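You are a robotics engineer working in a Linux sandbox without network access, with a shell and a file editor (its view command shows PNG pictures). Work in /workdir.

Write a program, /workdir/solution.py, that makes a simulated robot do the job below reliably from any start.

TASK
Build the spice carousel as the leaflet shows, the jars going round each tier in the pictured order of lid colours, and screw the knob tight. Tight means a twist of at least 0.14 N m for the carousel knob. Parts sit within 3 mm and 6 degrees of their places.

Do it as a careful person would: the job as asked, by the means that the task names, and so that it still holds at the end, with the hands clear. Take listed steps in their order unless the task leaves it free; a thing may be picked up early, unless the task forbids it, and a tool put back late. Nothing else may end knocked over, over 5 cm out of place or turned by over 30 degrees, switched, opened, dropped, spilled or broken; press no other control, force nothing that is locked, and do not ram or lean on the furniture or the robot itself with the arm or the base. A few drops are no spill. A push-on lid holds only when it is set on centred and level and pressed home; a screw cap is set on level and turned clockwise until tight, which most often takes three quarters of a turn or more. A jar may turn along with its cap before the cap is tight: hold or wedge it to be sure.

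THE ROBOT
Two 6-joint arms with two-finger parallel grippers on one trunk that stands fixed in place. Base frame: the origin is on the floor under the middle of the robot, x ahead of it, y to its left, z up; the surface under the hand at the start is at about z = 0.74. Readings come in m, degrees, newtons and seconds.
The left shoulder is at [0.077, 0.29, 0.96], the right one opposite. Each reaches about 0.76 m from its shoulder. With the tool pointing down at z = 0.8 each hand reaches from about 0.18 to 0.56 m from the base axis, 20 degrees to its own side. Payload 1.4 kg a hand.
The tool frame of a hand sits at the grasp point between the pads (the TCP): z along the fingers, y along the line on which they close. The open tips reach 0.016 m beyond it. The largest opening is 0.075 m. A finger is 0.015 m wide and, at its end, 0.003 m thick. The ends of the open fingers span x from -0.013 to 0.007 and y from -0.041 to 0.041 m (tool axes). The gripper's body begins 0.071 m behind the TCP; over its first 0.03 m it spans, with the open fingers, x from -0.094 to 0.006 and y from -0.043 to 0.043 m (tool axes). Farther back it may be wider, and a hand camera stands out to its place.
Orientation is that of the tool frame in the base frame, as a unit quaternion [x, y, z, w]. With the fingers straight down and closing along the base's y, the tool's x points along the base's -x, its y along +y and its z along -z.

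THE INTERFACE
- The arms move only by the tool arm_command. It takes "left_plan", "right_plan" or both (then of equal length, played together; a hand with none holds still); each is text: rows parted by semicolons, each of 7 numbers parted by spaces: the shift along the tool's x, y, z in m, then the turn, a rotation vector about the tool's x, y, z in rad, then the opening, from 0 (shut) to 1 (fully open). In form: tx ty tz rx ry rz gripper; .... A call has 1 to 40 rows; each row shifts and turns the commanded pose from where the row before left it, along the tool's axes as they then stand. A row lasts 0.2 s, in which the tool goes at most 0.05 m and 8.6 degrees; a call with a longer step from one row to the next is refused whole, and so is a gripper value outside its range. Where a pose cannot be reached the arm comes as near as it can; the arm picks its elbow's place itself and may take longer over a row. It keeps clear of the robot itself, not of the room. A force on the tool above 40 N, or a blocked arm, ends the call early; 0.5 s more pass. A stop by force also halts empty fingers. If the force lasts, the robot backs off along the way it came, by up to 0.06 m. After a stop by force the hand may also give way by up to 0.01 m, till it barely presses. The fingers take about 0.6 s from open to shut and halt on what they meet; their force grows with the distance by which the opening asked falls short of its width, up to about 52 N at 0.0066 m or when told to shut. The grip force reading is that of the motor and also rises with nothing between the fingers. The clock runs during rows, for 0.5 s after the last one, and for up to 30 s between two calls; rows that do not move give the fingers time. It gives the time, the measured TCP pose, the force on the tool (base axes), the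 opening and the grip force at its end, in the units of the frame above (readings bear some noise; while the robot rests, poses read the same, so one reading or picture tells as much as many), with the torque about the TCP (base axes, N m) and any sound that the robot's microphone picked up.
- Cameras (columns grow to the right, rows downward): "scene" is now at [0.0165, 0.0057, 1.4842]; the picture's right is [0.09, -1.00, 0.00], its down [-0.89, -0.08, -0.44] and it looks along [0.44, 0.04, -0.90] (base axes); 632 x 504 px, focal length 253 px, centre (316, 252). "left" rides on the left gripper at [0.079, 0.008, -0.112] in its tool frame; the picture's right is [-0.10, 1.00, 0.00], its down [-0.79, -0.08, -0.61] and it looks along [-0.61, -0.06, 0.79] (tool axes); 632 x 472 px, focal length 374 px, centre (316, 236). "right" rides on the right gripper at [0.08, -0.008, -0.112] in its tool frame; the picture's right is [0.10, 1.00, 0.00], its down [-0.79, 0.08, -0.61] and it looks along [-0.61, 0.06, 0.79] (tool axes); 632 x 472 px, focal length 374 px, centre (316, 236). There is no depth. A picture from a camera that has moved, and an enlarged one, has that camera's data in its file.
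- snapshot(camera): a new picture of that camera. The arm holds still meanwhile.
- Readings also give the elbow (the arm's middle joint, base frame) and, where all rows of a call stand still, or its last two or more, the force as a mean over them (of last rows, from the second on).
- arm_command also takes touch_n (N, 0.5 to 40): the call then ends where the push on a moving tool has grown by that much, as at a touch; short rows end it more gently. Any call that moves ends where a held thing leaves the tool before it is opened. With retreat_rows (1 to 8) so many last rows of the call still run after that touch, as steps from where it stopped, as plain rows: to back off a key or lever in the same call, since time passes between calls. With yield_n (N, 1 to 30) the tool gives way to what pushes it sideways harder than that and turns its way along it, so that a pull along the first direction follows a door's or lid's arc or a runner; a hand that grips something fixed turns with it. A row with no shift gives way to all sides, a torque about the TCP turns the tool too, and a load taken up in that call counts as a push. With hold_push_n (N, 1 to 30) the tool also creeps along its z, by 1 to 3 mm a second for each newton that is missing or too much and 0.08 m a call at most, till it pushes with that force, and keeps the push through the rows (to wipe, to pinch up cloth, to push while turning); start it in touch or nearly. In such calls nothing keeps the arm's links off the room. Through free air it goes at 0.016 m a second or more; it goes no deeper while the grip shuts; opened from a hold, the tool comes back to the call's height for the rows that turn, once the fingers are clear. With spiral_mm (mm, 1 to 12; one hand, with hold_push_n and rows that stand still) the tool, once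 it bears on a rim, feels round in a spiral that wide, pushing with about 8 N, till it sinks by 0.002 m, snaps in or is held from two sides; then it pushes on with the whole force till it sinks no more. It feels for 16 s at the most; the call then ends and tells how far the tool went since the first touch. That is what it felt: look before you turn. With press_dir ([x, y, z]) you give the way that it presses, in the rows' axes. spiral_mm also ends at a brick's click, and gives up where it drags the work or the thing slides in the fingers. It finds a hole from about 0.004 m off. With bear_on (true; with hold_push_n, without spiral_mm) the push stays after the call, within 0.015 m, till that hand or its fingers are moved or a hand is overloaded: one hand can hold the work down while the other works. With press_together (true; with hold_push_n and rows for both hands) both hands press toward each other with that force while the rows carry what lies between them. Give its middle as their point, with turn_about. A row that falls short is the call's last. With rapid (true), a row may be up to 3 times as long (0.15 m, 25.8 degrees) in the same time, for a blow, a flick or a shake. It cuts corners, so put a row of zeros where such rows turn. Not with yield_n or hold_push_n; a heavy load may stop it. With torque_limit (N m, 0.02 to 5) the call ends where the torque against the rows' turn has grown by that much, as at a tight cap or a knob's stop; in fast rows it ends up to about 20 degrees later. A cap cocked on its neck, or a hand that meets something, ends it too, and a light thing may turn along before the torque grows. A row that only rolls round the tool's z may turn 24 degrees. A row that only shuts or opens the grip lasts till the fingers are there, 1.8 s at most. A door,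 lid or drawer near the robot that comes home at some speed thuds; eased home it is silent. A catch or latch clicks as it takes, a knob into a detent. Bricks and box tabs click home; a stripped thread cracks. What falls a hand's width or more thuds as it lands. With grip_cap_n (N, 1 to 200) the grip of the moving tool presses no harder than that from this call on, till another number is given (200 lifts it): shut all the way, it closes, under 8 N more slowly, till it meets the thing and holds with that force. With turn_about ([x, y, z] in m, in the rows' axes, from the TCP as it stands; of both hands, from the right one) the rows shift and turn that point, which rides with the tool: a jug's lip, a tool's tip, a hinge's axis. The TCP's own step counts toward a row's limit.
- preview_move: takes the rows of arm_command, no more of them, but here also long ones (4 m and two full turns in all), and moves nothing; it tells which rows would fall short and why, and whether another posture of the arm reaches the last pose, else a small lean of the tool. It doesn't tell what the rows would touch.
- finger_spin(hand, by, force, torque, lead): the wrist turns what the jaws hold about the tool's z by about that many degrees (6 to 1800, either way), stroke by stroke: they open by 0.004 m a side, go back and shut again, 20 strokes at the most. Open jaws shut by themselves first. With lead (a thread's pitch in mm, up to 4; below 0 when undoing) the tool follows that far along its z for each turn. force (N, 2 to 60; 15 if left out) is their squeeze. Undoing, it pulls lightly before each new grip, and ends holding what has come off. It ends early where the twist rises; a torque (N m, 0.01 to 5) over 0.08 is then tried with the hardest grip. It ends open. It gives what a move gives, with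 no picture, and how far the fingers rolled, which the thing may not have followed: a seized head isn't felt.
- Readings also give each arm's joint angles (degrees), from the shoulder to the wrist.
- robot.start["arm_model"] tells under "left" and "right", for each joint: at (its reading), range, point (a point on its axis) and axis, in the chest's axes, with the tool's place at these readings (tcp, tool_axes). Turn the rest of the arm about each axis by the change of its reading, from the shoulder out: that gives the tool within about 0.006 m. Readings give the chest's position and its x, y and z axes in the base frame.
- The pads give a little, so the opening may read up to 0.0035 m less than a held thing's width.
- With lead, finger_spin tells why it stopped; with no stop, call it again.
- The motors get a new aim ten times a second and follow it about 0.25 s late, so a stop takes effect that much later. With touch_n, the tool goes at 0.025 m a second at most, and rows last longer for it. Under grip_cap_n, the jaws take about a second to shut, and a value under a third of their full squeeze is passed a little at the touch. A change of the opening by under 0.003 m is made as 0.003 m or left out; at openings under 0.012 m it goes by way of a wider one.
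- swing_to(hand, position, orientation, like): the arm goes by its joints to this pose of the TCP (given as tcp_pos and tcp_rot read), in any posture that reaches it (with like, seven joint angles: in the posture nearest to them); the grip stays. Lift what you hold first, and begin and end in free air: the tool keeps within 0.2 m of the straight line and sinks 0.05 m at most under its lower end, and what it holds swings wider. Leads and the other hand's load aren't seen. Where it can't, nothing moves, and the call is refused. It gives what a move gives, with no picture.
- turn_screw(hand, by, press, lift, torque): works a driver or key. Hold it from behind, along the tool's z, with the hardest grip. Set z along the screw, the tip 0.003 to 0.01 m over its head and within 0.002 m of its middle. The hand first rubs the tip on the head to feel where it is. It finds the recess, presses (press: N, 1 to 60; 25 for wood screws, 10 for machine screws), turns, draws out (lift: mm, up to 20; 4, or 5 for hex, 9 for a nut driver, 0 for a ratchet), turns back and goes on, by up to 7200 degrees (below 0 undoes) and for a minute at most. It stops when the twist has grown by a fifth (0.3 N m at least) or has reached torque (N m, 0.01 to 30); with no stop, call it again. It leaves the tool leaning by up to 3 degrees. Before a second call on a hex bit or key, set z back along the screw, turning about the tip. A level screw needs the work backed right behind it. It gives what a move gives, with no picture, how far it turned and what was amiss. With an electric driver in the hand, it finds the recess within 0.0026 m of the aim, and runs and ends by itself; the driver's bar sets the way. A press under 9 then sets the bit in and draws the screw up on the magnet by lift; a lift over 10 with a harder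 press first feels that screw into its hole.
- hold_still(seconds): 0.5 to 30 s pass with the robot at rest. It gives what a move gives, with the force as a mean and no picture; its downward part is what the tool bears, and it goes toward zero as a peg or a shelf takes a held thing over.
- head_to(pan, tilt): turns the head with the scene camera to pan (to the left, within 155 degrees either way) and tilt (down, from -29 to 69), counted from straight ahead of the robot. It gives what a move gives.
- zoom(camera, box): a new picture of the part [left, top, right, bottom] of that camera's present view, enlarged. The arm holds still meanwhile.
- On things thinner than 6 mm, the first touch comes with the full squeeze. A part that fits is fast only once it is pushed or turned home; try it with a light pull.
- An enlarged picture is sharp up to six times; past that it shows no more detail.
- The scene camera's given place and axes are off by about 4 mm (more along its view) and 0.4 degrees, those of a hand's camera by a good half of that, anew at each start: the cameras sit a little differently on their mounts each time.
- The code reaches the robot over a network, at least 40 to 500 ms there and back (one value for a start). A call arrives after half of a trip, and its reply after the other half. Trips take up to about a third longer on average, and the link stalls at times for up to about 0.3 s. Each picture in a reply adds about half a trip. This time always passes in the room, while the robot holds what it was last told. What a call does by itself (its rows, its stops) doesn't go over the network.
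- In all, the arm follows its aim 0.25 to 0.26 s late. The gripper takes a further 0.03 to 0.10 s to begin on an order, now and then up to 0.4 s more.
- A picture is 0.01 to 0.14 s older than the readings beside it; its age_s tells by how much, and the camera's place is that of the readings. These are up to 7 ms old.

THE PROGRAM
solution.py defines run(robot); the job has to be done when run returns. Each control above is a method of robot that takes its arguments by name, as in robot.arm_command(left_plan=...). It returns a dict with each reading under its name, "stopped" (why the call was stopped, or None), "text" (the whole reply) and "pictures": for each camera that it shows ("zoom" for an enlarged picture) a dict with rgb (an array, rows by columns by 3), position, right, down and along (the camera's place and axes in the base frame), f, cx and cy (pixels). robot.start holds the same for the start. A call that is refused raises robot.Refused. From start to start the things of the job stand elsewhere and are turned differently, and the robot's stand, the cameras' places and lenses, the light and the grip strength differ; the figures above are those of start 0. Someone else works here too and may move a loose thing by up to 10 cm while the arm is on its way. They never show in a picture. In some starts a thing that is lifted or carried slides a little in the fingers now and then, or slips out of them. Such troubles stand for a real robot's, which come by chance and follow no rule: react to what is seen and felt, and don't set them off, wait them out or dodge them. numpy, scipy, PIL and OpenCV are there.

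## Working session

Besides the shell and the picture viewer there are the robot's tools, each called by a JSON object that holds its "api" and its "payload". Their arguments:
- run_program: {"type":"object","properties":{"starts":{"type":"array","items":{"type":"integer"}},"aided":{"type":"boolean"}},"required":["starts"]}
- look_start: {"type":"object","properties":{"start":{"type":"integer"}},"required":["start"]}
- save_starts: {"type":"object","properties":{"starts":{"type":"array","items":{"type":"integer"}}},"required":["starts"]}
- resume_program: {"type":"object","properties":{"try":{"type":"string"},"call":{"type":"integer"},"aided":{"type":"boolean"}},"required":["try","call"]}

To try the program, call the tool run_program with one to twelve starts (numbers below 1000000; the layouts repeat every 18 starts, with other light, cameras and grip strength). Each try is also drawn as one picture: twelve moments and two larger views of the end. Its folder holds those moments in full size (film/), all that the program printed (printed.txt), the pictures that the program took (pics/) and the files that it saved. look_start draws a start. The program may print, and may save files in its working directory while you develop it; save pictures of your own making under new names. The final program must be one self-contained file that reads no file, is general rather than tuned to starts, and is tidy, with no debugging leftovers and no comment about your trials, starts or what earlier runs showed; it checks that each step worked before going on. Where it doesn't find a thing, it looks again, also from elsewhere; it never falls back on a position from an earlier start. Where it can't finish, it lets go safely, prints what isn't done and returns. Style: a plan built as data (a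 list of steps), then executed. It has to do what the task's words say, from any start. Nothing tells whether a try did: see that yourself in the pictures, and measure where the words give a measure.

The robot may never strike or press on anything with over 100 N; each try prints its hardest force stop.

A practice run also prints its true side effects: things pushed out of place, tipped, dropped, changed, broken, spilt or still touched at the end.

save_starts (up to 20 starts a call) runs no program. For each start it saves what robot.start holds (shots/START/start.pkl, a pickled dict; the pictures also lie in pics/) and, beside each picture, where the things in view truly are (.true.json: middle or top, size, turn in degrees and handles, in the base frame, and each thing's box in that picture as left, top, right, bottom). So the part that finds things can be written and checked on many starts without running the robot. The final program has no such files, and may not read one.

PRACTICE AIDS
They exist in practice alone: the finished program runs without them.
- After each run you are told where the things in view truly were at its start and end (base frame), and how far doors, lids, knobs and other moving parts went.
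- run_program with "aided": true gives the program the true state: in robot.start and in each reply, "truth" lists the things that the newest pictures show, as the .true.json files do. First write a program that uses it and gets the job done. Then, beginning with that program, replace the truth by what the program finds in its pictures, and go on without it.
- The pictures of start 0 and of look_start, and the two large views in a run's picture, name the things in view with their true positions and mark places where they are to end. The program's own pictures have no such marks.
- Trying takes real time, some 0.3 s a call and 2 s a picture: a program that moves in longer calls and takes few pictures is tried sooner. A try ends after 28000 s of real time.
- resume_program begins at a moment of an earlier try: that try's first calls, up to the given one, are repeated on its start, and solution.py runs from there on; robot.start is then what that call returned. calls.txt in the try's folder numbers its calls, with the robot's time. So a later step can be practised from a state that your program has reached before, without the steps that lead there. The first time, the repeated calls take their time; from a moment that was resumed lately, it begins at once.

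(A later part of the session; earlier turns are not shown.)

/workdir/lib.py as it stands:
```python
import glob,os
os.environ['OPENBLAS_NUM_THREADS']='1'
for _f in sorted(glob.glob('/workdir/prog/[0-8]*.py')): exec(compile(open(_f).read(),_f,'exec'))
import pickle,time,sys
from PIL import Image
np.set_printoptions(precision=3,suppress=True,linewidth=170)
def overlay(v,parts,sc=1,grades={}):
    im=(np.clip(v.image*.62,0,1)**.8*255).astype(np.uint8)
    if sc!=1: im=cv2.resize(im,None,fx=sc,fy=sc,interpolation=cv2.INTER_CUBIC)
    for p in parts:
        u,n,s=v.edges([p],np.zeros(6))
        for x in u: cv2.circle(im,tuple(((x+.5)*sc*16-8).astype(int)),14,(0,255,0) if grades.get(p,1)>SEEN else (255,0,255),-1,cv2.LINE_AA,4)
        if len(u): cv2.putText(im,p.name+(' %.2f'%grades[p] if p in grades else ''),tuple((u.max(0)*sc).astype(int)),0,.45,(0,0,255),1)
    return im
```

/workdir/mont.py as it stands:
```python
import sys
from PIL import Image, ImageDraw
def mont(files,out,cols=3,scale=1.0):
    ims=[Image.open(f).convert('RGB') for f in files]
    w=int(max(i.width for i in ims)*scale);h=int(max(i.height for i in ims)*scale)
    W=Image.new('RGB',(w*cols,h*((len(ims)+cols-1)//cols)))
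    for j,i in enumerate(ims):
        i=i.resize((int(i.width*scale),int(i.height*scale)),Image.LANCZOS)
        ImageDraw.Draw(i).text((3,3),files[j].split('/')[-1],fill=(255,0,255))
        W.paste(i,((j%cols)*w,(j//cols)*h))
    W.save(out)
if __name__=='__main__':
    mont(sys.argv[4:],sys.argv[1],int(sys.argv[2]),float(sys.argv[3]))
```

```bash
cd /workdir; sed -n 84,260p runs/022_start13/dev.txt | cut -c1-260
```

```text
      belief-truth foot [ 1.1  -0.56 -0.36] tilt 0.0/0 [0.539, -0.075, 0.834] 6.0 collar [ 0.09 -0.56  0.14] tilt 0.0/0 [0.54, -0.075, 0.764] 140.0
#55 view scene: foot 0.88 brown 0.97 purple 0.97 collar 0.95 knob 1.00 teal 0.98 blue 0.74 red 1.00 | missing []
      belief-truth foot [ 1.48 -0.95 -0.35] tilt 0.0/0 [0.539, -0.075, 0.834] 6.0 collar [ 0.5  -0.93  0.18] tilt 0.0/0 [0.54, -0.075, 0.764] 140.0
=== state at call 55 ('thread', 'turntable') t=116 cpu=22
   choice turntable left cost 0.01 tilt 50 head 7 lift 90 slant 0 at [599.19 291.13 739.99]
#56 124.2s arm_command {'right_plan': 28} F[0.4, 0.8, 0.2] T[0.02, 0.0, 0.01] w35.9 g0 
      follow right q [-71.98 -10.31   9.9   -7.79  -0.19  -0.05] err [ 0.02 -0.31 -0.1   0.21 -0.19 -0.05] mm [-0.74  0.8   1.47] fric [1.03 0.81 0.99 1.07 1.05 0.92]
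#57 125.0s swing_to {'hand': 'right'} F[0.8, 0.4, 0.5] T[0.02, 0.04, -0.01] w35.9 g0 
#58 130.8s arm_command {'left_plan': 25} F[-0.5, -0.4, -0.5] T[-0.01, 0.08, 0.0] w43.9 g0 
      follow left q [ -2.59  34.7    9.1  -90.5    7.03   3.68] err [-0.15  0.04  0.14  0.05 -0.14  0.01] mm [-1.02 -1.73 -1.42] fric [1.04 0.97 1.   0.91 1.   0.95]
#59 131.6s swing_to {'hand': 'left'} F[0.5, -0.2, -0.1] T[-0.01, 0.02, 0.01] w43.9 g0 
#60 view left: turntable 0.59 | missing []
      belief-truth foot [ 1.47 -0.96 -0.35] tilt 0.0/0 [0.539, -0.075, 0.834] 6.0 turntable [ 1.21 -0.84 -0.01] tilt 0.0/0 [0.598, 0.292, 0.76] 137.0
#61 view scene: turntable 1.00 yellow 0.95 | missing []
      belief-truth foot [ 1.47 -0.96 -0.35] tilt 0.0/0 [0.539, -0.075, 0.834] 6.0 turntable [ 0.97 -0.9  -0.01] tilt 0.0/0 [0.598, 0.292, 0.76] 137.0
#62 135.7s arm_command {'left_plan': 12} F[-0.6, -0.4, -0.1] T[0.03, -0.05, 0.02] w43.9 g0 
      follow left q [  -2.86   46.81   12.9  -106.5     6.99    4.21] err [ 0.07  0.04  0.18 -0.68 -0.21  0.01] mm [ 1.04 -0.07  0.31] fric [1.04 0.96 1.   0.83 1.   0.95]
#63 view left: turntable 0.54 | missing []
      belief-truth foot [ 1.49 -0.95 -0.35] tilt 0.0/0 [0.539, -0.075, 0.834] 6.0 turntable [ 0.97 -0.9  -0.01] tilt 0.0/0 [0.598, 0.292, 0.76] 137.0
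#64 140.6s arm_command {'left_plan': 17, 'rapid': True} F[0.4, -0.2, -0.2] T[-0.03, 0.02, 0.03] w43.9 g0 
      settle left err [ 0.05 -0.06 -0.07 -0.21 -0.22  0.05] mm [ 1.35 -0.25  1.46] bias [ 0.03 -0.02 -0.02 -0.09 -0.11  0.01]
#65 view left: turntable 0.34 | missing ['turntable']
      belief-truth foot [ 1.51 -0.96 -0.35] tilt 0.0/0 [0.539, -0.075, 0.834] 6.0 turntable [ 0.97 -0.9  -0.01] tilt 0.0/0 [0.598, 0.292, 0.76] 137.0
PRINT thread turntable: the turntable part has been moved
#66 144.4s arm_command {'left_plan': 12} F[1.2, -0.6, -0.4] T[0.01, 0.01, -0.01] w43.9 g0 
      follow left q [ -3.06  35.98   7.83 -91.18   7.3    4.61] err [-0.05  0.08 -0.01 -0.11  0.18  0.07] mm [ 0.27 -0.01 -0.35] fric [1.04 0.97 1.   0.84 1.   0.95]
#67 150.2s arm_command {'left_plan': 25} F[0.2, 0.2, 0.8] T[-0.03, 0.02, 0.03] w43.9 g0 
      follow left q [ 72.19 -10.19   9.9   -8.3   -0.11  -0.24] err [ 0.19 -0.19 -0.1  -0.3  -0.11 -0.24] mm [-0.14  1.46  0.99] fric [0.98 0.94 0.99 0.84 0.98 0.91]
#68 151.0s swing_to {'hand': 'left'} F[0.4, 0.6, -0.2] T[0.0, 0.04, 0.01] w43.9 g0 
#76 view scene: turntable 0.99 foot 0.97 knob 0.94 pink 0.96 yellow 0.98 red 0.96 grey 0.91 blue 0.96 white 0.93 brown 0.95 purple 0.98 teal 0.99 green 0.97 black 0.93 orange 0.99 spacer 0.99 collar 0.96 collar 0.94 | missing ['turntable']
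      belief-truth foot [ 1.74 -1.   -0.35] tilt 0.0/0 [0.539, -0.075, 0.834] 6.0 turntable [ 0.97 -0.9  -0.01] tilt 0.0/0 [0.598, 0.292, 0.76] 137.0
#76 search found [('turntable', [599.0, 291.0], '')] missing []
   choice turntable left cost 0.03 tilt 50 head -23 lift 90 slant 0 at [598.88 291.01 740.  ]
#77 160.4s arm_command {'left_plan': 26} F[1.9, -0.4, -0.4] T[0.01, 0.0, -0.01] w43.9 g0 
      follow left q [  4.21  37.32   4.34 -86.68 -20.5  -20.49] err [ 0.02 -0.11 -0.42 -0.63  0.    0.01] mm [4.69 0.5  5.16] fric [0.98 0.95 0.99 0.76 0.98 0.91]
#78 161.2s swing_to {'hand': 'left'} F[1.6, 1.1, -0.8] T[0.03, -0.02, -0.03] w43.9 g0 
#79 view left: turntable 0.86 | missing []
      belief-truth foot [ 1.7  -1.02 -0.34] tilt 0.0/0 [0.539, -0.075, 0.834] 6.0 turntable [ 0.05 -1.01  0.  ] tilt 0.0/0 [0.598, 0.292, 0.76] 137.0
#80 view scene: turntable 1.00 yellow 0.95 | missing []
      belief-truth foot [ 1.7  -1.02 -0.35] tilt 0.0/0 [0.539, -0.075, 0.834] 6.0 turntable [ 0.95 -0.97  0.  ] tilt 0.0/0 [0.598, 0.292, 0.76] 137.0
#81 165.3s arm_command {'left_plan': 12} F[-0.1, -0.6, 0.0] T[0.0, 0.0, -0.05] w43.9 g0 
      follow left q [   3.98   47.43    9.6  -102.1   -20.3   -20.53] err [ 0.05 -0.13 -0.11 -0.07  0.02  0.01] mm [1.34 0.56 1.88] fric [0.98 0.96 0.99 0.75 0.98 0.91]
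#82 view left: turntable 0.44 | missing ['turntable']
      belief-truth foot [ 1.69 -1.05 -0.34] tilt 0.0/0 [0.539, -0.075, 0.834] 6.0 turntable [ 1.02 -1.    0.  ] tilt 0.0/0 [0.598, 0.292, 0.76] 137.0
PRINT thread turntable: the turntable part has been moved
#83 169.3s arm_command {'left_plan': 12} F[-0.2, -0.2, -0.8] T[-0.02, 0.0, -0.01] w43.9 g0 
      follow left q [  4.05  36.8    5.66 -87.74 -20.3  -20.5 ] err [-0.01  0.01  0.01 -0.26  0.06  0.08] mm [0.79 0.07 0.43] fric [0.98 0.96 0.99 0.79 0.98 0.91]
#84 175.0s arm_command {'left_plan': 25} F[0.0, -0.4, -1.5] T[0.03, 0.01, 0.07] w43.9 g0 
      follow left q [ 72.13 -10.06  10.07  -8.08   0.02   0.22] err [ 0.13 -0.06  0.07 -0.08  0.02  0.22] mm [-0.31  0.13 -0.1 ] fric [0.94 0.96 0.99 0.8  0.98 0.87]
#85 175.9s swing_to {'hand': 'left'} F[-0.4, -0.2, -1.4] T[0.04, -0.01, 0.01] w43.9 g0 
#93 view scene: turntable 0.98 foot 0.97 knob 0.93 pink 0.96 yellow 0.97 red 0.96 grey 0.90 blue 0.96 white 0.95 brown 0.95 purple 0.98 teal 0.98 green 0.97 black 0.94 orange 0.99 spacer 1.00 collar 0.96 collar 0.97 | missing ['turntable']
      belief-truth foot [ 1.75 -0.99 -0.34] tilt 0.0/0 [0.539, -0.075, 0.834] 6.0 turntable [ 1.02 -1.    0.  ] tilt 0.0/0 [0.598, 0.292, 0.76] 137.0
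#93 search found [('turntable', [599.0, 291.0], '')] missing []
   choice turntable left cost 0.06 tilt 50 head -13 lift 90 slant 0 at [598.88 291.   740.  ]
#94 185.0s arm_command {'left_plan': 24} F[-1.2, -0.1, 0.4] T[-0.03, -0.02, 0.01] w43.9 g0 
      follow left q [  2.18  34.25  10.04 -92.27 -11.91 -12.07] err [ 0.03 -0.03 -0.05 -0.49 -0.41  0.08] mm [ 1.88 -0.91  1.97] fric [0.94 0.96 0.98 0.74 0.9  0.87]
#95 185.8s swing_to {'hand': 'left'} F[-0.6, 0.0, 0.0] T[0.0, -0.04, 0.0] w43.9 g0 
#96 view left: turntable 0.73 | missing []
      belief-truth foot [ 1.72 -1.01 -0.34] tilt 0.0/0 [0.539, -0.075, 0.834] 6.0 turntable [-0.26 -0.23 -0.01] tilt 0.0/0 [0.598, 0.292, 0.76] 137.0
#97 view scene: turntable 0.99 yellow 0.95 | missing []
      belief-truth foot [ 1.72 -1.02 -0.34] tilt 0.0/0 [0.539, -0.075, 0.834] 6.0 turntable [ 0.95 -0.96 -0.01] tilt 0.0/0 [0.598, 0.292, 0.76] 137.0
#98 189.9s arm_command {'left_plan': 12} F[-0.4, 0.0, -0.6] T[-0.03, 0.0, 0.05] w43.9 g0 
      follow left q [   2.17   46.19   14.25 -107.1   -11.51  -12.22] err [-0.01 -0.09  0.11 -0.39  0.11  0.08] mm [0.88 0.24 1.09] fric [0.94 0.97 0.98 0.69 0.9  0.87]
#99 view left: turntable 0.59 | missing []
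      belief-truth foot [ 1.72 -1.04 -0.33] tilt 0.0/0 [0.539, -0.075, 0.834] 6.0 turntable [ 0.95 -0.95 -0.01] tilt 0.0/0 [0.598, 0.292, 0.76] 137.0
#100 193.2s arm_command {'left_plan': 5, 'grip_cap_n': 30} F[0.0, -0.4, -1.2] T[0.05, -0.05, 0.0] w26.7 g29 
#101 196.4s arm_command {'left_plan': 13} F[-0.2, 0.8, -2.9] T[0.01, 0.04, -0.02] w26.7 g29 
      follow left q [  2.21  33.38   9.79 -89.5  -11.42 -12.21] err [-0.02  0.07  0.29 -0.04  0.13  0.01] mm [-1.57  0.06 -2.4 ] fric [0.94 0.98 1.02 0.7  0.9  0.87]
#102 view left: turntable 0.86 | missing []
      belief-truth foot [ 1.72 -1.04 -0.33] tilt 0.0/0 [0.539, -0.075, 0.834] 6.0 turntable [ 6.85 -3.93  3.49] tilt 0.5/0 [0.599, 0.293, 0.855] 137.0
   bring cost 0.08 tilt 50 head -40 lift 151 to [540.73 -76.04 800.87]
#103 201.7s arm_command {'left_plan': 19} F[1.2, -0.5, -1.7] T[0.02, 0.03, -0.01] w26.7 g29 
      follow left q [-36.49  40.91 -29.39 -59.39  -3.32  -4.32] err [-0.04 -0.11  0.22 -0.13 -0.11  0.04] mm [-0.73 -0.45 -0.09] fric [0.93 0.99 1.05 0.71 0.9  0.87]
#104 202.5s swing_to {'hand': 'left'} F[1.1, -0.9, -1.1] T[-0.02, 0.02, 0.0] w26.7 g29 
#105 view left: turntable 0.87 green 0.98 | missing []
      belief-truth foot [ 1.72 -1.04 -0.33] tilt 0.0/0 [0.539, -0.075, 0.834] 6.0 turntable [ 1.47 -3.37 -0.81] tilt 0.7/0 [0.538, -0.071, 0.968] 109.0
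#106 205.1s arm_command {'left_plan': 6} F[2.2, -1.4, -2.0] T[0.04, 0.06, 0.0] w26.7 g29 
      follow left q [-36.57  40.71 -25.35 -63.58  -3.08  -4.08] err [ 0.05  0.06 -0.04  0.31 -0.04 -0.12] mm [-0.44  0.9  -1.12] fric [0.93 0.99 1.05 0.71 0.9  0.87]
#107 view left: turntable 0.87 green 0.85 | missing []
      belief-truth foot [ 1.75 -1.03 -0.32] tilt 0.0/0 [0.539, -0.075, 0.834] 6.0 turntable [ 2.3  -4.51  4.64] tilt 0.5/0 [0.539, -0.071, 0.953] 110.0
#108 view scene: turntable 0.96 foot 0.98 purple 0.98 blue 0.99 yellow 0.98 collar 0.95 black 0.85 brown 1.00 green 0.90 | missing []
      belief-truth foot [ 1.65 -1.04 -0.32] tilt 0.0/0 [0.539, -0.075, 0.834] 6.0 turntable [-1.13 -0.61  0.51] tilt 0.3/0 [0.539, -0.071, 0.953] 110.0
#109 210.4s arm_command {'left_plan': 17, 'rapid': True} F[2.0, -0.9, -1.6] T[0.01, 0.03, -0.02] w26.7 g29 
      settle left err [-0.09 -0.01  0.36 -0.08  0.03  0.01] mm [-1.24 -0.13 -2.28] bias [-0.02 -0.05  0.14 -0.11 -0.01  0.03]
#110 view left: turntable 0.65 green 0.84 | missing []
      belief-truth foot [ 1.65 -1.04 -0.32] tilt 0.0/0 [0.539, -0.075, 0.834] 6.0 turntable [ 1.14 -2.31  6.01] tilt 1.1/0 [0.541, -0.076, 0.95] 110.0
#111 view scene: turntable 0.83 foot 0.98 purple 0.98 blue 0.99 collar 0.98 yellow 0.98 black 0.88 brown 1.00 green 0.91 | missing []
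      belief-truth foot [ 1.61 -1.02 -0.32] tilt 0.0/0 [0.539, -0.075, 0.834] 6.0 turntable [-2.45 -0.    3.87] tilt 0.9/0 [0.541, -0.076, 0.95] 110.0
#112 215.7s arm_command {'left_plan': 17, 'rapid': True} F[0.3, -0.8, -1.6] T[-0.01, 0.01, 0.0] w26.7 g29 
      settle left err [-0.12  0.2  -0.32  0.49  0.05 -0.15] mm [-1.04 -0.54 -1.1 ] bias [-0.04  0.02 -0.04  0.09  0.01  0.02]
#113 view left: turntable 0.87 green 0.72 | missing []
      belief-truth foot [ 1.6  -1.02 -0.31] tilt 0.0/0 [0.539, -0.075, 0.834] 6.0 turntable [ 0.28 -2.88  5.4 ] tilt 1.3/0 [0.543, -0.075, 0.947] 109.0
#114 view scene: turntable 0.83 foot 0.99 purple 0.99 blue 0.99 collar 0.95 yellow 0.97 black 0.85 brown 1.00 green 0.92 | missing []
      belief-truth foot [ 1.59 -1.03 -0.31] tilt 0.0/0 [0.539, -0.075, 0.834] 6.0 turntable [-1.45 -1.04  3.02] tilt 1.2/0 [0.543, -0.075, 0.947] 109.0
#115 222.7s arm_command {'left_plan': 25, 'rapid': True} F[0.5, -0.3, -0.3] T[0.04, 0.08, 0.01] w26.7 g29 
      settle left err [-0.2  -0.77 -0.4   0.47 -0.02 -0.03] mm [-1.6  -1.74  9.43] bias [-0.04  0.02 -0.04  0.09  0.01  0.02]
PRINT thread turntable: the turntable did not go onto the post
#116 224.3s arm_command {'left_plan': 5, 'grip_cap_n': 30} F[0.2, -0.2, 1.0] T[0.08, 0.1, 0.01] w26.7 g29 
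#117 226.2s arm_command {'left_plan': 6} F[-1.4, 1.4, -3.9] T[-0.05, -0.06, -0.05] w26.7 g29 
      follow left q [-36.81  42.41 -30.24 -60.24  -3.11  -4.3 ] err [ 0.04 -0.01  0.87 -0.68 -0.07  0.02] mm [-0.33  0.44 -4.27] fric [0.93 0.99 1.05 0.71 0.9  0.87]
   bring cost 0.25 tilt 50 head -50 lift 151 to [540.61 -76.02 801.43]
#118 228.1s arm_command {'left_plan': 6} F[-3.8, 3.0, -3.6] T[-0.01, -0.04, 0.03] w26.7 g29 
      follow left q [-34.44  44.27 -35.86 -55.09 -12.11 -12.2 ] err [ 0.06 -0.19  0.28 -0.12  0.2   0.09] mm [0.28 1.13 0.23] fric [0.93 0.99 1.05 0.71 0.94 0.89]
#119 228.9s swing_to {'hand': 'left'} F[-5.1, 1.7, -4.1] T[0.02, -0.05, 0.0] w26.7 g29 
#120 view left: turntable 0.84 turntable 0.53 green 0.86 | missing []
      belief-truth foot [ 1.28 -1.21 -0.31] tilt 0.0/0 [0.539, -0.075, 0.834] 6.0 turntable [ 0.24 -0.62  3.67] tilt 0.3/1 [0.543, -0.073, 0.97] 99.0
#121 231.7s arm_command {'left_plan': 7} F[1.7, -1.4, -1.8] T[0.01, 0.05, -0.01] w26.7 g29 
      follow left q [-34.72  43.83 -30.62 -59.8  -12.22 -12.48] err [-0.01  0.08 -0.26  0.39  0.05  0.  ] mm [-0.31  0.28  0.04] fric [0.93 0.99 1.08 0.76 0.94 0.89]
#122 view left: turntable 0.84 turntable 0.53 | missing []
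      belief-truth foot [ 1.06 -1.35 -0.31] tilt 0.0/0 [0.539, -0.075, 0.834] 6.0 turntable [ 1.06 -0.22  6.84] tilt 0.5/1 [0.541, -0.075, 0.949] 99.0
#123 view scene: turntable 0.94 foot 0.99 purple 0.98 blue 0.99 yellow 1.00 collar 0.98 brown 1.00 black 0.90 green 0.93 | missing []
      belief-truth foot [ 1.48 -1.03 -0.3 ] tilt 0.0/0 [0.539, -0.075, 0.834] 6.0 turntable [-1.52 -0.61  2.28] tilt 0.7/1 [0.541, -0.075, 0.949] 99.0
#124 238.6s arm_command {'left_plan': 25, 'rapid': True} F[2.3, -2.5, -1.8] T[0.03, 0.06, 0.02] w26.7 g29 
      settle left err [-0.13 -0.03 -0.38  0.45 -0.05  0.07] mm [-1.13 -1.13  1.73] bias [0. 0. 0. 0. 0. 0.]
#125 244.1s arm_command {'left_plan': 24} F[1.7, -2.0, -2.2] T[0.03, 0.05, 0.02] w26.7 g29 
      follow left q [-34.74  50.12 -11.39 -86.19 -12.21 -12.1 ] err [-0.02 -0.13 -0.18 -0.1  -0.02  0.04] mm [ 1.16 -1.11  2.76] fric [0.93 0.99 1.08 0.76 0.94 0.89]
#126 245.8s arm_command {'left_plan': 3} F[0.2, -0.3, -1.4] T[0.0, 0.06, -0.01] w36.7 g0 
#127 249.8s arm_command {'left_plan': 17} F[-0.9, 0.0, -0.4] T[-0.01, -0.01, -0.02] w36.7 g0 
      follow left q [-34.58  43.36 -34.33 -57.71 -12.29 -12.24] err [ 0.01 -0.37  0.08 -0.47  0.02  0.02] mm [ 1.09 -0.57  4.41] fric [0.93 0.99 1.09 0.82 0.94 0.89]
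#128 view left: black 0.98 orange 1.00 turntable 0.98 green 0.97 foot 0.78 purple 1.00 | missing []
      belief-truth foot [-4.34  5.46 -0.3 ] tilt 0.0/0 [0.539, -0.075, 0.834] 6.0 turntable [-4.33  5.46  0.2 ] tilt 0.0/0 [0.539, -0.075, 0.79] 99.0
#129 view scene: turntable 0.96 foot 0.95 brown 0.97 purple 0.97 knob 1.00 teal 0.98 red 1.00 blue 0.94 | missing []
      belief-truth foot [ 0.87 -0.85 -0.33] tilt 0.0/0 [0.539, -0.075, 0.834] 6.0 turntable [ 0.88 -1.06  0.19] tilt 0.1/0 [0.539, -0.075, 0.79] 99.0
=== state at call 129 ('load', 'white') t=250 cpu=37
   choice white left cost 0.10 tilt 45 head -70 lift 90 slant 0 at [303.79 243.53 740.01]
#130 256.1s arm_command {'left_plan': 19} F[0.9, 0.0, 0.0] T[-0.01, 0.02, 0.0] w55.6 g0 
      follow left q [  6.87  -9.1   48.62 -49.68 -43.59 -73.9 ] err [-0.15 -0.1  -0.13  0.28  0.28  0.18] mm [-0.49  0.05  0.4 ] fric [0.97 0.97 1.11 0.77 0.97 0.92]
#131 256.9s swing_to {'hand': 'left'} F[0.5, -0.2, -0.3] T[-0.03, 0.03, 0.01] w55.6 g0 
#132 view left: turntable 0.93 turntable 0.81 yellow 0.93 red 0.94 foot 1.00 brown 0.87 spacer 0.99 green 0.88 pink 1.00 teal 0.89 white 1.00 knob 0.88 blue 0.75 purple 0.72 orange 0.88 | missing []
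      belief-truth foot [ 3.86 -5.59 -0.33] tilt 0.0/0 [0.539, -0.075, 0.834] 6.0 white [ 0.22 -0.49  0.  ] tilt 0.0/0 [0.304, 0.245, 0.774] 66.0
#133 view scene: red 0.98 white 0.92 spacer 1.00 | missing []
      belief-truth foot [ 3.87 -5.6  -0.33] tilt 0.0/0 [0.539, -0.075, 0.834] 6.0 white [-0.04 -1.16 -0.01] tilt 0.0/0 [0.304, 0.245, 0.774] 66.0
#134 261.7s arm_command {'left_plan': 14} F[1.1, 1.1, -1.1] T[-0.02, 0.05, 0.0] w55.6 g0 
      follow left q [  7.32   7.55  59.06 -76.1  -43.18 -74.98] err [ 0.06  0.29 -0.24  0.33  0.03 -0.52] mm [ 0.09  0.41 -0.53] fric [0.97 0.92 1.15 0.83 0.97 0.92]
#135 view left: white 0.78 yellow 0.95 turntable 0.77 turntable 0.82 foot 0.78 brown 0.93 purple 0.81 red 0.86 teal 0.96 orange 0.92 green 0.96 | missing []
      belief-truth foot [  7.63 -11.13  -0.29] tilt 0.0/0 [0.539, -0.075, 0.834] 6.0 white [ 0.68 -1.58 -0.05] tilt 0.0/0 [0.303, 0.246, 0.774] 69.0
#136 266.7s arm_command {'left_plan': 17, 'rapid': True} F[-0.3, -0.8, -0.5] T[0.0, 0.0, 0.01] w55.6 g0 
      settle left err [ 0.16 -0.04  0.2  -0.24  0.12 -0.22] mm [-0.12  1.03 -0.52] bias [-0.04 -0.04  0.1  -0.08 -0.03 -0.06]
#137 view left: white 0.82 yellow 0.96 turntable 0.83 foot 0.80 turntable 0.80 brown 0.97 red 0.95 teal 0.95 purple 0.86 orange 0.93 green 0.94 | missing []
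      belief-truth foot [  7.38 -10.4   -0.27] tilt 0.0/0 [0.539, -0.075, 0.834] 6.0 white [ 0.43 -1.3  -0.08] tilt 0.0/0 [0.303, 0.246, 0.774] 69.0
#138 269.9s arm_command {'left_plan': 5, 'grip_cap_n': 30} F[-1.5, -0.7, 0.0] T[-0.04, -0.07, 0.01] w38.9 g28 
#139 273.6s arm_command {'left_plan': 15} F[0.6, 0.3, -1.5] T[0.05, 0.03, 0.02] w38.9 g28 
      follow left q [  7.45  -8.19  47.61 -49.42 -43.1  -74.54] err [ 0.12  0.14 -0.34  0.23 -0.03  0.05] mm [0.99 0.57 0.93] fric [0.97 0.95 1.1  0.79 0.97 0.92]
#140 view left: turntable 0.94 white 0.83 yellow 0.91 pink 0.66 foot 1.00 | missing []
      belief-truth foot [ 7.31 -9.88 -0.25] tilt 0.0/0 [0.539, -0.075, 0.834] 6.0 white [-1.03  0.1  -0.04] tilt 1.1/0 [0.305, 0.246, 0.868] 68.0
   bring cost 0.18 tilt 44 head -60 lift 90 to [566.88 -31.83 775.1 ]
#141 278.8s arm_command {'left_plan': 18} F[-1.2, 2.1, -1.9] T[0.04, 0.04, 0.02] w38.9 g28 
      follow left q [-28.68  55.48 -46.99 -45.57 -20.85 -26.09] err [-0.07 -0.   -0.59  1.22  0.06 -0.03] mm [-2.5   0.75  1.35] fric [0.95 0.95 1.02 0.79 0.96 0.92]
#142 279.6s swing_to {'hand': 'left'} F[-1.1, 0.6, -0.7] T[0.03, 0.08, 0.01] w38.9 g28 
#143 view left: turntable 0.86 turntable 0.73 white 0.73 green 0.27 blue 0.39 foot 0.90 orange 0.32 purple 0.28 black 0.44 | missing ['orange', 'purple', 'blue', 'green']
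      belief-truth foot [ 4.54 -6.56 -0.21] tilt 0.0/0 [0.539, -0.075, 0.834] 6.0 white [ 2.5  -2.68  1.02] tilt 0.9/2 [0.564, -0.029, 0.899] 78.0
#144 283.5s arm_command {'left_plan': 12} F[1.3, 0.1, -1.0] T[0.03, -0.01, -0.02] w38.9 g28 
      follow left q [-28.08  56.33 -31.3  -62.52 -22.11 -25.82] err [ 0.04 -0.18  0.18 -0.3  -0.25  0.04] mm [ 0.31 -0.54  1.44] fric [0.95 0.95 1.   0.75 0.96 0.92]
#145 view left: turntable 0.59 turntable 0.59 white 0.73 foot 0.93 | missing ['orange', 'purple', 'blue', 'green']
      belief-truth foot [ 4.32 -6.37 -0.21] tilt 0.0/0 [0.539, -0.075, 0.834] 6.0 white [0.88 1.74 0.61] tilt 0.5/1 [0.565, -0.026, 0.825] 78.0
#146 288.3s arm_command {'left_plan': 17, 'rapid': True} F[2.2, -1.1, -0.9] T[-0.01, 0.03, 0.02] w38.9 g28 
      settle left err [-0.35 -0.1  -0.03 -0.31 -0.15 -0.05] mm [-1.04 -4.12  1.87] bias [-0.01 -0.    0.01 -0.11  0.01 -0.06]
#147 view left: turntable 0.74 turntable 0.55 white 0.75 foot 0.94 | missing ['orange', 'purple', 'blue', 'green']
      belief-truth foot [ 4.31 -6.34 -0.18] tilt 0.0/0 [0.539, -0.075, 0.834] 6.0 white [ 2.3  -1.34  2.48] tilt 0.8/1 [0.564, -0.031, 0.826] 78.0
#148 293.1s arm_command {'left_plan': 17, 'rapid': True} F[0.2, -0.8, -1.6] T[0.02, 0.01, 0.03] w38.9 g28 
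      settle left err [-0.04 -0.05  0.46 -0.31 -0.24  0.06] mm [-1.53 -0.48 -1.5 ] bias [ 0.03 -0.04  0.2  -0.29  0.01 -0.05]
#149 view left: turntable 0.74 turntable 0.49 white 0.77 foot 0.99 | missing ['orange', 'purple', 'blue', 'green']
      belief-truth foot [ 4.4  -6.64 -0.17] tilt 0.0/0 [0.539, -0.075, 0.834] 6.0 white [ 3.37 -1.84  2.84] tilt 0.2/1 [0.561, -0.027, 0.823] 78.0
#150 297.9s arm_command {'left_plan': 17, 'rapid': True} F[2.1, -2.3, -0.2] T[0.05, 0.04, -0.01] w38.9 g29 
      settle left err [ 0.   -0.41 -0.36  0.41 -0.03 -0.02] mm [ 0.97 -0.6   5.63] bias [ 0.03 -0.04  0.2  -0.29  0.01 -0.05]
#151 299.3s arm_command {'left_plan': 3} F[1.9, -0.7, 0.2] T[0.06, 0.02, -0.03] w46.9 g0 
#152 302.4s arm_command {'left_plan': 12} F[3.0, -0.7, 0.5] T[0.02, 0.06, 0.02] w46.9 g0 
      follow left q [-28.14  52.93 -42.22 -49.53 -21.73 -26.09] err [ 0.08  0.01 -0.39  0.15 -0.12 -0.05] mm [0.97 0.06 2.23] fric [0.95 0.95 0.95 0.73 0.96 0.92]
#153 view left: turntable 0.76 turntable 0.90 foot 0.91 black 0.77 white 0.94 | missing ['orange', 'purple', 'blue', 'green']
      belief-truth foot [ 3.66 -5.54 -0.16] tilt 0.0/0 [0.539, -0.075, 0.834] 6.0 white [ 3.77 -3.56  0.99] tilt 0.1/1 [0.565, -0.025, 0.808] 79.0
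=== state at call 153 ('load', 'black') t=302 cpu=44
#154 308.7s arm_command {'left_plan': 31} F[-0.2, -1.4, -0.6] T[-0.01, 0.05, -0.04] w46.9 g0 {'stopped': 'stopped in row 25 (left hand): the arm was blocked; the commanded pose is now the measured one', 'stops so far': 1, 'stopped in row 25 (left hand)': 'the 
#155 309.5s swing_to {'hand': 'left'} F[-0.3, -1.0, -0.4] T[0.0, -0.02, 0.02] w46.9 g0 {'stops so far': 1}
PRINT load black: the left arm was stopped: stopped in row 25 (left hand): the arm was blocked; the commanded pose is now the measured one
#156 311.7s arm_command {'left_plan': 7} F[0.1, -0.1, 0.1] T[0.0, 0.02, 0.02] w46.9 g0 {'stops so far': 1}
      follow left q [ 71.79 -10.21   9.97  -8.04   0.32   0.31] err [-0.21 -0.21 -0.03 -0.04  0.32  0.31] mm [ 0.07 -0.02  0.81] fric [1.01 0.91 0.95 0.73 0.96 0.92]
#157 312.5s swing_to {'hand': 'left'} F[0.9, 0.4, 0.2] T[0.04, 0.07, 0.0] w46.9 g0 {'stops so far': 1}
```

```bash
cd /workdir; R=runs/022_start13; python mont.py /tmp/m.png 2 0.85 $R/ov_0063.jpg $R/ov_0065.jpg $R/ov_0128.jpg $R/ov_0135.jpg; cat prog/40_vision.py
```

```text
# ---------------------------------------------------------------------------- pictures

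WORKSPACE = ((0.14, 0.80), (-0.64, 0.64))
CELL = 2 * MM
EDGE_BIAS = 0.15 * MM
LOST, SEEN, SURE = 0.45, 0.6, 0.8  # grades: the share of its outline that a part shows
Fit = namedtuple("Fit", "grade count frame motion weight pull")


def camera_pose(picture):
    axes = np.column_stack([picture["right"], picture["down"], picture["along"]])
    return pose(picture["position"], Rotation.from_matrix(axes).as_rotvec())


def likeness(colours, wanted):
    """From 0 to 1; lenient on brightness, strict on hue."""
    ratio = np.log((colours + 0.1) / (np.asarray(wanted, np.float32) + 0.1))
    light = ratio.mean(-1, keepdims=True)
    return np.exp(-((ratio - light) ** 2).sum(-1) / 0.08 - light[..., 0] ** 2 / 0.2)


def contrast(one, other):
    """From 0 to 1, for colours relative to the table's."""
    step = one - other
    light = step.mean(-1, keepdims=True)
    size = np.sqrt(light[..., 0] ** 2 + 2 * ((step - light) ** 2).mean(-1)) / ((one + other).mean(-1) / 2 + 0.25)
    return size / (size + 0.05)


def best_sample(score, cov, count, random):
    """The draw from a normal distribution that scores best, found by narrowing in on it."""
    values, vectors = np.linalg.eigh(cov)
    root = vectors * np.sqrt(np.maximum(values, 0))
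    best = np.zeros(len(cov))
    for width in (1.5, 0.6, 0.25, 0.1):
        draws = np.vstack([best, best + width * random.standard_normal((count, len(cov)))])
        best = draws[(score(draws @ root.T) - 0.002 * (draws**2).sum(1)).argmax()]
    return root @ best


class View:
    """A picture, the camera that took it and the world that it shows."""

    def __init__(self, world, camera, picture):
        self.world, self.camera, self.focal = world, camera, float(picture["f"])
        self.centre = np.array([picture["cx"], picture["cy"]]) - 0.5
        self.image = cv2.GaussianBlur(np.asarray(picture["rgb"], np.float32), (0, 0), 0.7)
        self.screens = world.screens(camera)
        self.refresh()
        table = grid(*[np.arange(*span, 0.015) for span in WORKSPACE], (TABLE,))
        colours = self.colours(table[self.shows(table)])
        self.image /= np.median(colours if len(colours) > 20 else self.image.reshape(-1, 3), 0) + 1

    def refresh(self):
        self.frame = self.camera.pose()
        self.eye = place_of(self.frame)

    def project(self, points):
        local = (points - self.eye) @ self.frame[:3, :3]
        return self.centre + self.focal * local[..., :2] / np.maximum(local[..., 2:], 1e-4)

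    def sample(self, pixels):
        """The colours at an array of pixels; black outside the picture."""
        if not pixels.size:
            return np.zeros(pixels.shape[:-1] + (3,))
        sheet = np.atleast_3d(pixels.clip(-9, 9999).astype(np.float32)).reshape(len(pixels), -1, 2)
        return cv2.remap(self.image, sheet, None, cv2.INTER_LINEAR).reshape(pixels.shape[:-1] + (3,))

    def colours(self, points):
        return self.sample(self.project(points))

    def shows(self, points, ignored=None):
        """Which points lie in the picture with nothing in front of them."""
        pixels = self.project(points)
        shown = ((pixels > 6) & (pixels < np.array(self.image.shape[1::-1]) - 7)).all(1)
        if shown.any():
            for solid in self.screens + [self.world.rods(but=[ignored])]:
                shown[shown] = ~solid.hides(points[shown], self.eye, 2 * MM)
        return shown

    def edges(self, parts, twist):
        """The outlines in view of parts that twist about the first one: pixels, normals, slopes."""
        pivot = twisted(parts[0].pose(), twist)
        outlines = [part.outline(self, pivot @ inverse(parts[0].pose()) @ part.pose()) for part in parts]
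        points, tangents = map(np.vstack, zip(*outlines))
        pixels = self.project(points)
        normals = (self.project(points + 0.1 * MM * tangents) - pixels)[:, ::-1] * (1, -1)
        normals /= norm(normals, axis=1, keepdims=True) + 1e-12
        depth = (points - self.eye) @ self.frame[:3, 2]
        slope = np.c_[self.focal * normals, -(normals * (pixels - self.centre)).sum(1)] / depth[:, None]
        slope = slope @ self.frame[:3, :3].T
        return pixels, normals, np.c_[slope, np.cross(points - place_of(pivot), slope)]

    def across(self, pixels, normals, reach):
        """The contrast at every half pixel along the normals, from -reach to reach."""
        steps = np.arange(-2 * reach - 2, 2 * reach + 3) / 2
        line = pixels[:, None] + steps[:, None] * normals[:, None]
        along = (normals[:, ::-1] * (1, -1))[:, None]
        colours = sum(self.sample(line + shift * along) for shift in (-1.5, 0, 1.5)) / 3
        return contrast(colours[:, 4:], colours[:, :-4])

    def fit(self, parts, widest=10):
        """Fit the outlines of parts, as one body, near where they are believed to be.

        The search spreads by widest pixels at most. Gives None if too little is in view.
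        """
        frame = parts[0].pose()
        pixels, normals, slopes = self.edges(parts, np.zeros(6))
        if len(pixels) < 12:
            return None
        motion = motion_at(place_of(frame), parts[0].motion() - self.camera.motion())
        cov = motion @ self.world.belief.cov @ motion.T + np.diag(spread(0.15, 0.05) ** 2)
        doubt = np.sqrt(((slopes @ cov) * slopes).sum(1).mean())
        width = min(doubt, widest)
        reach = int(3 * width) + 3
        strength, rows = self.across(pixels, normals, reach), np.arange(len(pixels))
        strength = cv2.GaussianBlur(strength, (0, 1), 0.5 + width / 4)

        def score(twists):
            steps = np.rint(2 * (twists @ slopes.T + reach)).astype(int)
            return strength[rows, steps.clip(0, 4 * reach)].mean(1)

        twist = best_sample(score, cov * (width / doubt) ** 2, 400, self.world.random)
        unit = np.hypot(0.7, 0.2 * MM * self.focal / norm(place_of(frame) - self.eye))
        for blurs in ((5, 4, 3, 2.5, 2), (2, 1.5, 1, 1)):
            pixels, normals, slopes = self.edges(parts, twist)
            if len(pixels) < 12:
                return None
            offsets, heights = peaks(self.across(pixels, normals, 8))
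            offsets += (slopes @ twist)[:, None]
            for blur in np.minimum(blurs, 1 + width) * unit:
                weights = heights**2 * np.exp(-((offsets - (slopes @ twist)[:, None]) / blur) ** 2 / 2)
                found = np.take_along_axis(offsets, weights.argmax(1)[:, None], 1)[:, 0]
                weights = weights.max(1)
                trust = slopes.T * weights / (unit**2 * np.sqrt(weights.sum() + 1))
                weight, pull = trust @ slopes, trust @ found
                twist = np.linalg.solve(inverse(cov) + weight, pull)
        # An edge's own bias does not average out, and it tells most on distance and turn.
        ray, bias = place_of(frame) - self.eye, EDGE_BIAS / parts[0].size
        floor = block_diag(EDGE_BIAS**2 * np.eye(3) + bias**2 * outer(ray, ray), bias**2 * np.eye(3))
        soft = inverse(np.eye(6) + weight @ floor)
        grade = np.minimum(weights / 0.2, 1).mean()
        return Fit(grade, len(pixels), twisted(frame, twist), motion, soft @ weight, soft @ pull)

    def accept(self, fit, shrink=True):
        self.world.belief.update(fit.motion, fit.weight, fit.pull, shrink)
        self.refresh()

    def calibrate(self, marks):
        fit = self.fit([marks])
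        if fit.grade > SEEN:
            self.accept(fit)

    def doubt(self):
        """By how many pixels the camera's own uncertainty may shift the picture."""
        motion = motion_at(self.eye + 0.25 * self.frame[:3, 2], self.camera.motion() - self.world.foot.motion())[:3]
        return np.sqrt(np.trace(motion @ self.world.belief.cov @ motion.T)) * self.focal / 0.25

    def align(self):
        """Bring a hand's camera whose pose is still rough into line, by colours and then by edges."""
        parts = [part for part in self.world.known() if part.upright() and not part.parent]
        points = np.vstack([carry(part.pose(), face_points(part.shape)) for part in parts])
        wanted = np.repeat([part.colours[0] for part in parts], len(points) // len(parts), 0)
        motion = motion_at(self.eye, self.camera.motion())
        columns, rows = (np.arange(0, size, 8) for size in self.image.shape[1::-1])
        rays = carry(self.frame, 0.2 * grid((columns - self.centre[0]) / self.focal,
                                            (rows - self.centre[1]) / self.focal, (1,)))
        covered = np.any([block.hides(rays, self.eye, 2 * MM) for block in self.camera.parent.blocks()[:-2]], 0)
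        free = np.pad(~covered.reshape(len(columns), len(rows)), 1)

        def score(twists):
            seen = self.project(carry(self.frame @ inverse(twisted(self.frame, twists)), points))
            cells = (seen / 8 + 1.5).clip(0, np.array(free.shape) - 1).astype(int)
            return ((likeness(self.sample(seen), wanted) - 0.3) * free[cells[..., 0], cells[..., 1]]).sum(1) / 20

        twist = best_sample(score, motion @ self.world.belief.cov @ motion.T, 4000, self.world.random)
        weight = np.diag(spread(0.1, 0.02) ** -2)
        self.accept(Fit(1, 0, None, motion, weight, weight @ twist), shrink=False)
        for widest in (6, 3):
            fit = self.fit(parts, widest)
            if fit:
                self.accept(fit, shrink=False)

    def flat(self, height):
        """The picture laid on the workspace at some height."""
        xs, ys = (np.arange(*span, CELL) for span in WORKSPACE)
        return self.colours(grid(xs, ys, (TABLE + height,)).reshape(len(xs), len(ys), 3))

    def standing_spots(self, shape, parts):
        """Poses at which the picture shows a top face like that of one of some parts."""
        height, inner, rim = shape.face
        image = self.flat(height)
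        insides = [slid(image, inner * way) for way in circle(12)]
        edge = sum(contrast(inside, slid(image, (rim + 3 * MM) * way)) ** 2
                   for inside, way in zip(insides, circle(12))) / 12
        mean = sum(insides) / 12
        even = 1 - sum(contrast(inside, mean) ** 2 for inside in insides) / 12
        places = {tuple(place) for part in parts for place, _ in summits(edge * even * likeness(mean, part.colours[0]))}
        turns = np.arange(0, 60, 10) * DEG if shape is SHAPES["turntable"] else [0]
        return [pose(place, turn * Z) for place in places for turn in turns]

    def lying_spots(self, part):
        """Poses at which the picture shows the colours of a part on its side."""
        shape, ways = part.shape, circle(36)
        image, scores = self.flat(shape.radius), 1
        for (bottom, top, radius), colour in zip(shape.bands, part.colours):
            alike = cv2.blur(likeness(image, colour) ** 0.5, (5, 5))
            for height in np.linspace(bottom, top, 3):
                scores = scores * np.array([slid(alike, (height - shape.height / 2) * way) for way in ways])
        return [pose(place, scores[:, i, j].argmax() * 2 * np.pi / len(ways) * Z) @ shape.lying()
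                for place, (i, j) in summits(scores.max(0))]

    def resemblance(self, part, frame):
        """From 0 to 1, how well the colours that the picture has at a pose go with a part."""
        eye, shape = place_of(inverse(frame) @ self.frame), part.shape
        facing = circle(24)[circle(24) @ eye > 0.75 * norm(eye[:2])]
        patches = [(outer(np.linspace(bottom, top, 8), Z)[:, None] + radius * facing).reshape(-1, 3)
                   for bottom, top, radius in shape.bands]
        patches = [points[~shape.rods.hides(points, eye, 0)] for points in patches]
        if frame[2, 2] > 0.7:
            patches[:1] = [face_points(shape)]
        scores = []
        for points, colour in zip(patches, part.colours):
            points = carry(frame, points)
            points = points[self.shows(points, part)]
            if len(points) >= 5:
                scores.append(likeness(np.median(self.colours(points), 0), colour))
            elif not scores:
                return 0
        return np.average(scores, weights=(2, 1)[:len(scores)]) ** 0.5

    def leaflet(self):
        """The pose of the leaflet's board, and how well its drawings match there."""
        points = carry(LEAN, np.array([(0, y, z) for y, z, _ in DRAWINGS]))
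        best = (0, None)
        for heading in np.arange(-16, 17, 2) * DEG:
            for x in np.arange(0.45, 0.85, 3 * MM):
                frames = pose(grid((x,), np.arange(-0.3, 0.3, 3 * MM), (TABLE,)), heading * Z)
                scores = likeness(self.colours(carry(frames, points)), [c for *_, c in DRAWINGS]).mean(1)
                best = max(best, (scores.max(), frames[scores.argmax()]), key=lambda pair: pair[0])
        return best


def face_points(shape):
    return shape.face[0] * Z + shape.face[1] * circle(8)


def peaks(strength):
    """The sub-pixel offsets and the heights of the maxima of contrast rows; other heights are 0."""
    before, middle, after = strength[:, :-2], strength[:, 1:-1], strength[:, 2:]
    top = (middle >= before) & (middle > after) & (middle > 0.2)
    steps = (np.arange(middle.shape[1]) - middle.shape[1] // 2) / 2
    return steps + top * (after - before) / 4 / np.maximum(2 * middle - before - after, 1e-6), top * middle


def slid(image, shift):
    """A workspace image in which each cell holds what lies a shift away from it."""
    matrix = np.array([(1, 0, -shift[1] / CELL), (0, 1, -shift[0] / CELL)])
    return cv2.warpAffine(image, matrix, image.shape[1::-1], borderMode=cv2.BORDER_REPLICATE)


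def summits(scores, count=5):
    """The places and cells of a workspace image's highest local maxima."""
    cells = np.argwhere((scores == maximum_filter(scores, 11)) & (scores > 0.01))
    cells = cells[np.argsort(-scores[tuple(cells.T)])[:count]]
    return [(np.r_[np.array(WORKSPACE)[:, 0] + CELL * cell, TABLE], cell) for cell in cells]
```

View /tmp/m.png

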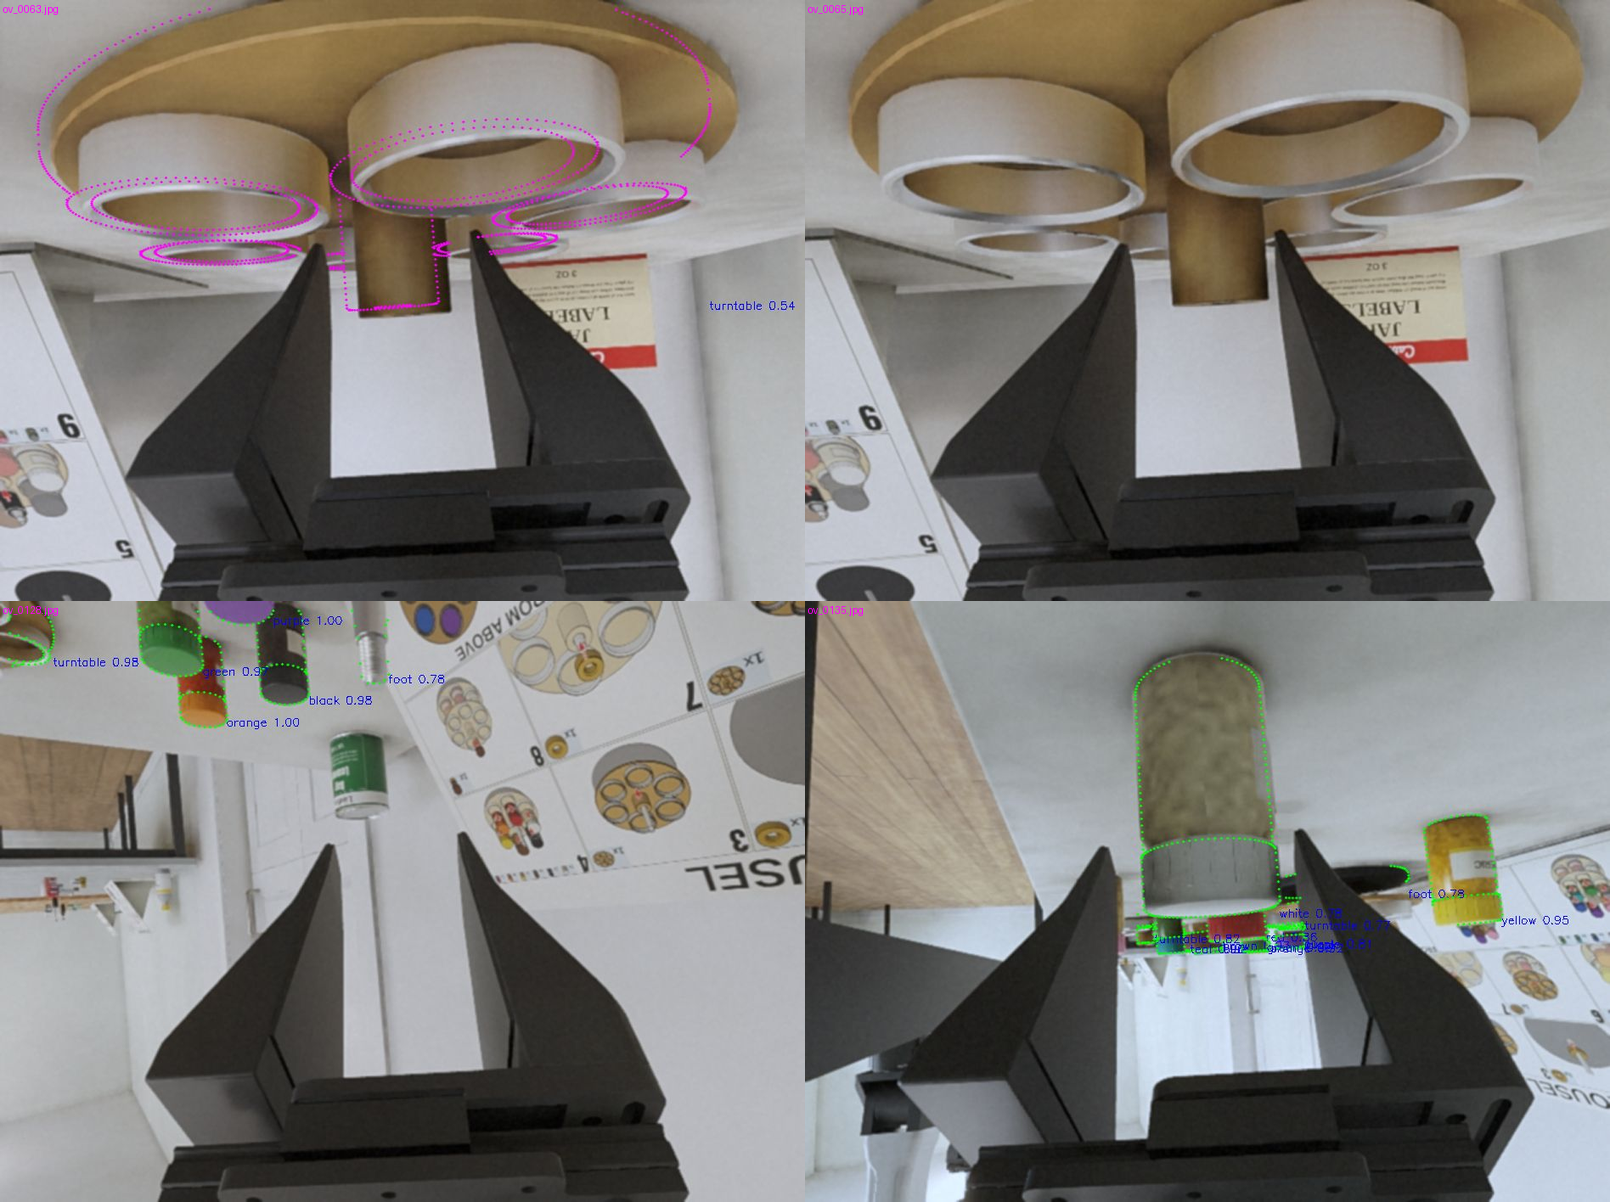

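```bash
cd /workdir; cat rec.py; for i in 30 31 32 33 34 35 36 37 38 39 40 41 42 43 45 46; do echo "--- t$i: $(wc -l < t$i.py)"; head -3 t$i.py | cut -c1-220; done
```

```text
exec(open('/workdir/lib.py').read())
NAMES={'chili':'red','paprika':'orange','turmeric':'yellow','cumin':'brown','pepper':'black','garlic':'white','oregano':'green','mint':'teal','thyme':'blue','sumac':'purple','ginger':'pink','sage':'grey'}
def tname(n):
    w=n.split()
    return NAMES.get(w[0]) or next((k for k in ('foot','turntable','collar','spacer','knob') if k in w),n)
def load(run):
    R=pickle.load(open(f'/workdir/runs/{run}/rec.pkl','rb'))
    return R
def pic(p):
    return {**p,'rgb':cv2.imdecode(p['rgb'],1) if np.ndim(p['rgb'])<3 else p['rgb']}
class _U(pickle.Unpickler):
    def persistent_load(s,i):
        return None if i=='robot' else globals()[i[4:]] if i.startswith('cls') else SHAPES[i[6:]]
def state(run,n): return _U(open(f'/workdir/runs/{run}/state_{n:04d}.pkl','rb')).load()
--- t30: 10
exec(open('/workdir/t22.py').read().split("def replay")[0])
ims=[]
for k in (12,13,14,15,16,17):
--- t31: 24
exec(open('t17.py').read().split("if __name__")[0])
job=make(17);w=job.world;p=job.part('knob');a=job.arms[1]
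for q in w.parts: q.known=q is p
--- t32: 31
exec(open('rec.py').read())
def calls(run):
    R=pickle.load(open(run+'/rec.pkl','rb'));b=Belief();H={s:Hand(b,s) for s in SIDES}
--- t33: 50
# measure the hand cameras' true poses with parts at their true places
exec(open('t32.py').read().split("if __name__")[0])
def measure(run):
--- t34: 36
exec(open('rec.py').read())
from scipy.optimize import least_squares
def data(run,side,tag=''):
--- t35: 22
exec(open('t34.py').read().split("if __name__")[0])
def gfit(d,free,wide=1):
    q=d['q']
--- t36: 30
exec(open('t34.py').read().split("if __name__")[0])
def rich(d,use,ret=False):
    q=d['q'];n=len(q);t=np.array([D['n'] for D in d['D']])/400
--- t37: 7
exec(open('t36.py').read().split("if __name__==")[0])
for run,side in (('runs/017_start5','right'),('runs/017_start0','left')):
  d=data(run,side);T=d['cam']@inverse(d['mount']);F=d['F'][:,6];last=None
--- t38: 34
exec(open('t34.py').read().split("if __name__")[0])
UP,FO=norm(LINKS[2:4],axis=1)
def jac(F):
--- t39: 33
exec(open('t38.py').read().split("if __name__==")[0])
def solve(A,tw): return np.linalg.solve(A,np.broadcast_to(tw,(len(A),6))[...,None])[...,0]
def model2(kind,base,q,e,delta,p):
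--- t40: 20
exec(open('t39.py').read().rsplit('if __name__',1)[0])
def mfit3(d,kind,x0):
    q=d['q']
--- t41: 7
exec(open('rec.py').read())
b=Belief();h=Hand(b,'right');b.mean[h.stand]=np.r_[.024,.005,0,0,-.01,-.015];b.mean[h.offsets]=np.array([.5,.3,-.5,5,1,2])*DEG
for x in np.arange(.40,.66,.015):
--- t42: 17
exec(open('rec.py').read())
job=state('020_start5',186);R=load('020_start5');p=[r for r in R if r[0]==186][0][3]['pictures']['left']
w=job.world;v=View(w,job.arms[0].camera,pic(p));knob=[q for q in w.parts if q.name=='knob'][0]
--- t43: 21
exec(open('rec.py').read())
L={}
for k in range(18):
--- t45: 14
exec(open('rec.py').read())
import re
K=pickle.load(open('runs/014_start0/keep.pkl','rb'));h=Hand(Belief(),'left');sk=h.skin(.055);rows=[]
--- t46: 18
exec(open('rec.py').read())
import re
K=pickle.load(open('runs/014_start0/keep.pkl','rb'));h=Hand(Belief(),'left')
```

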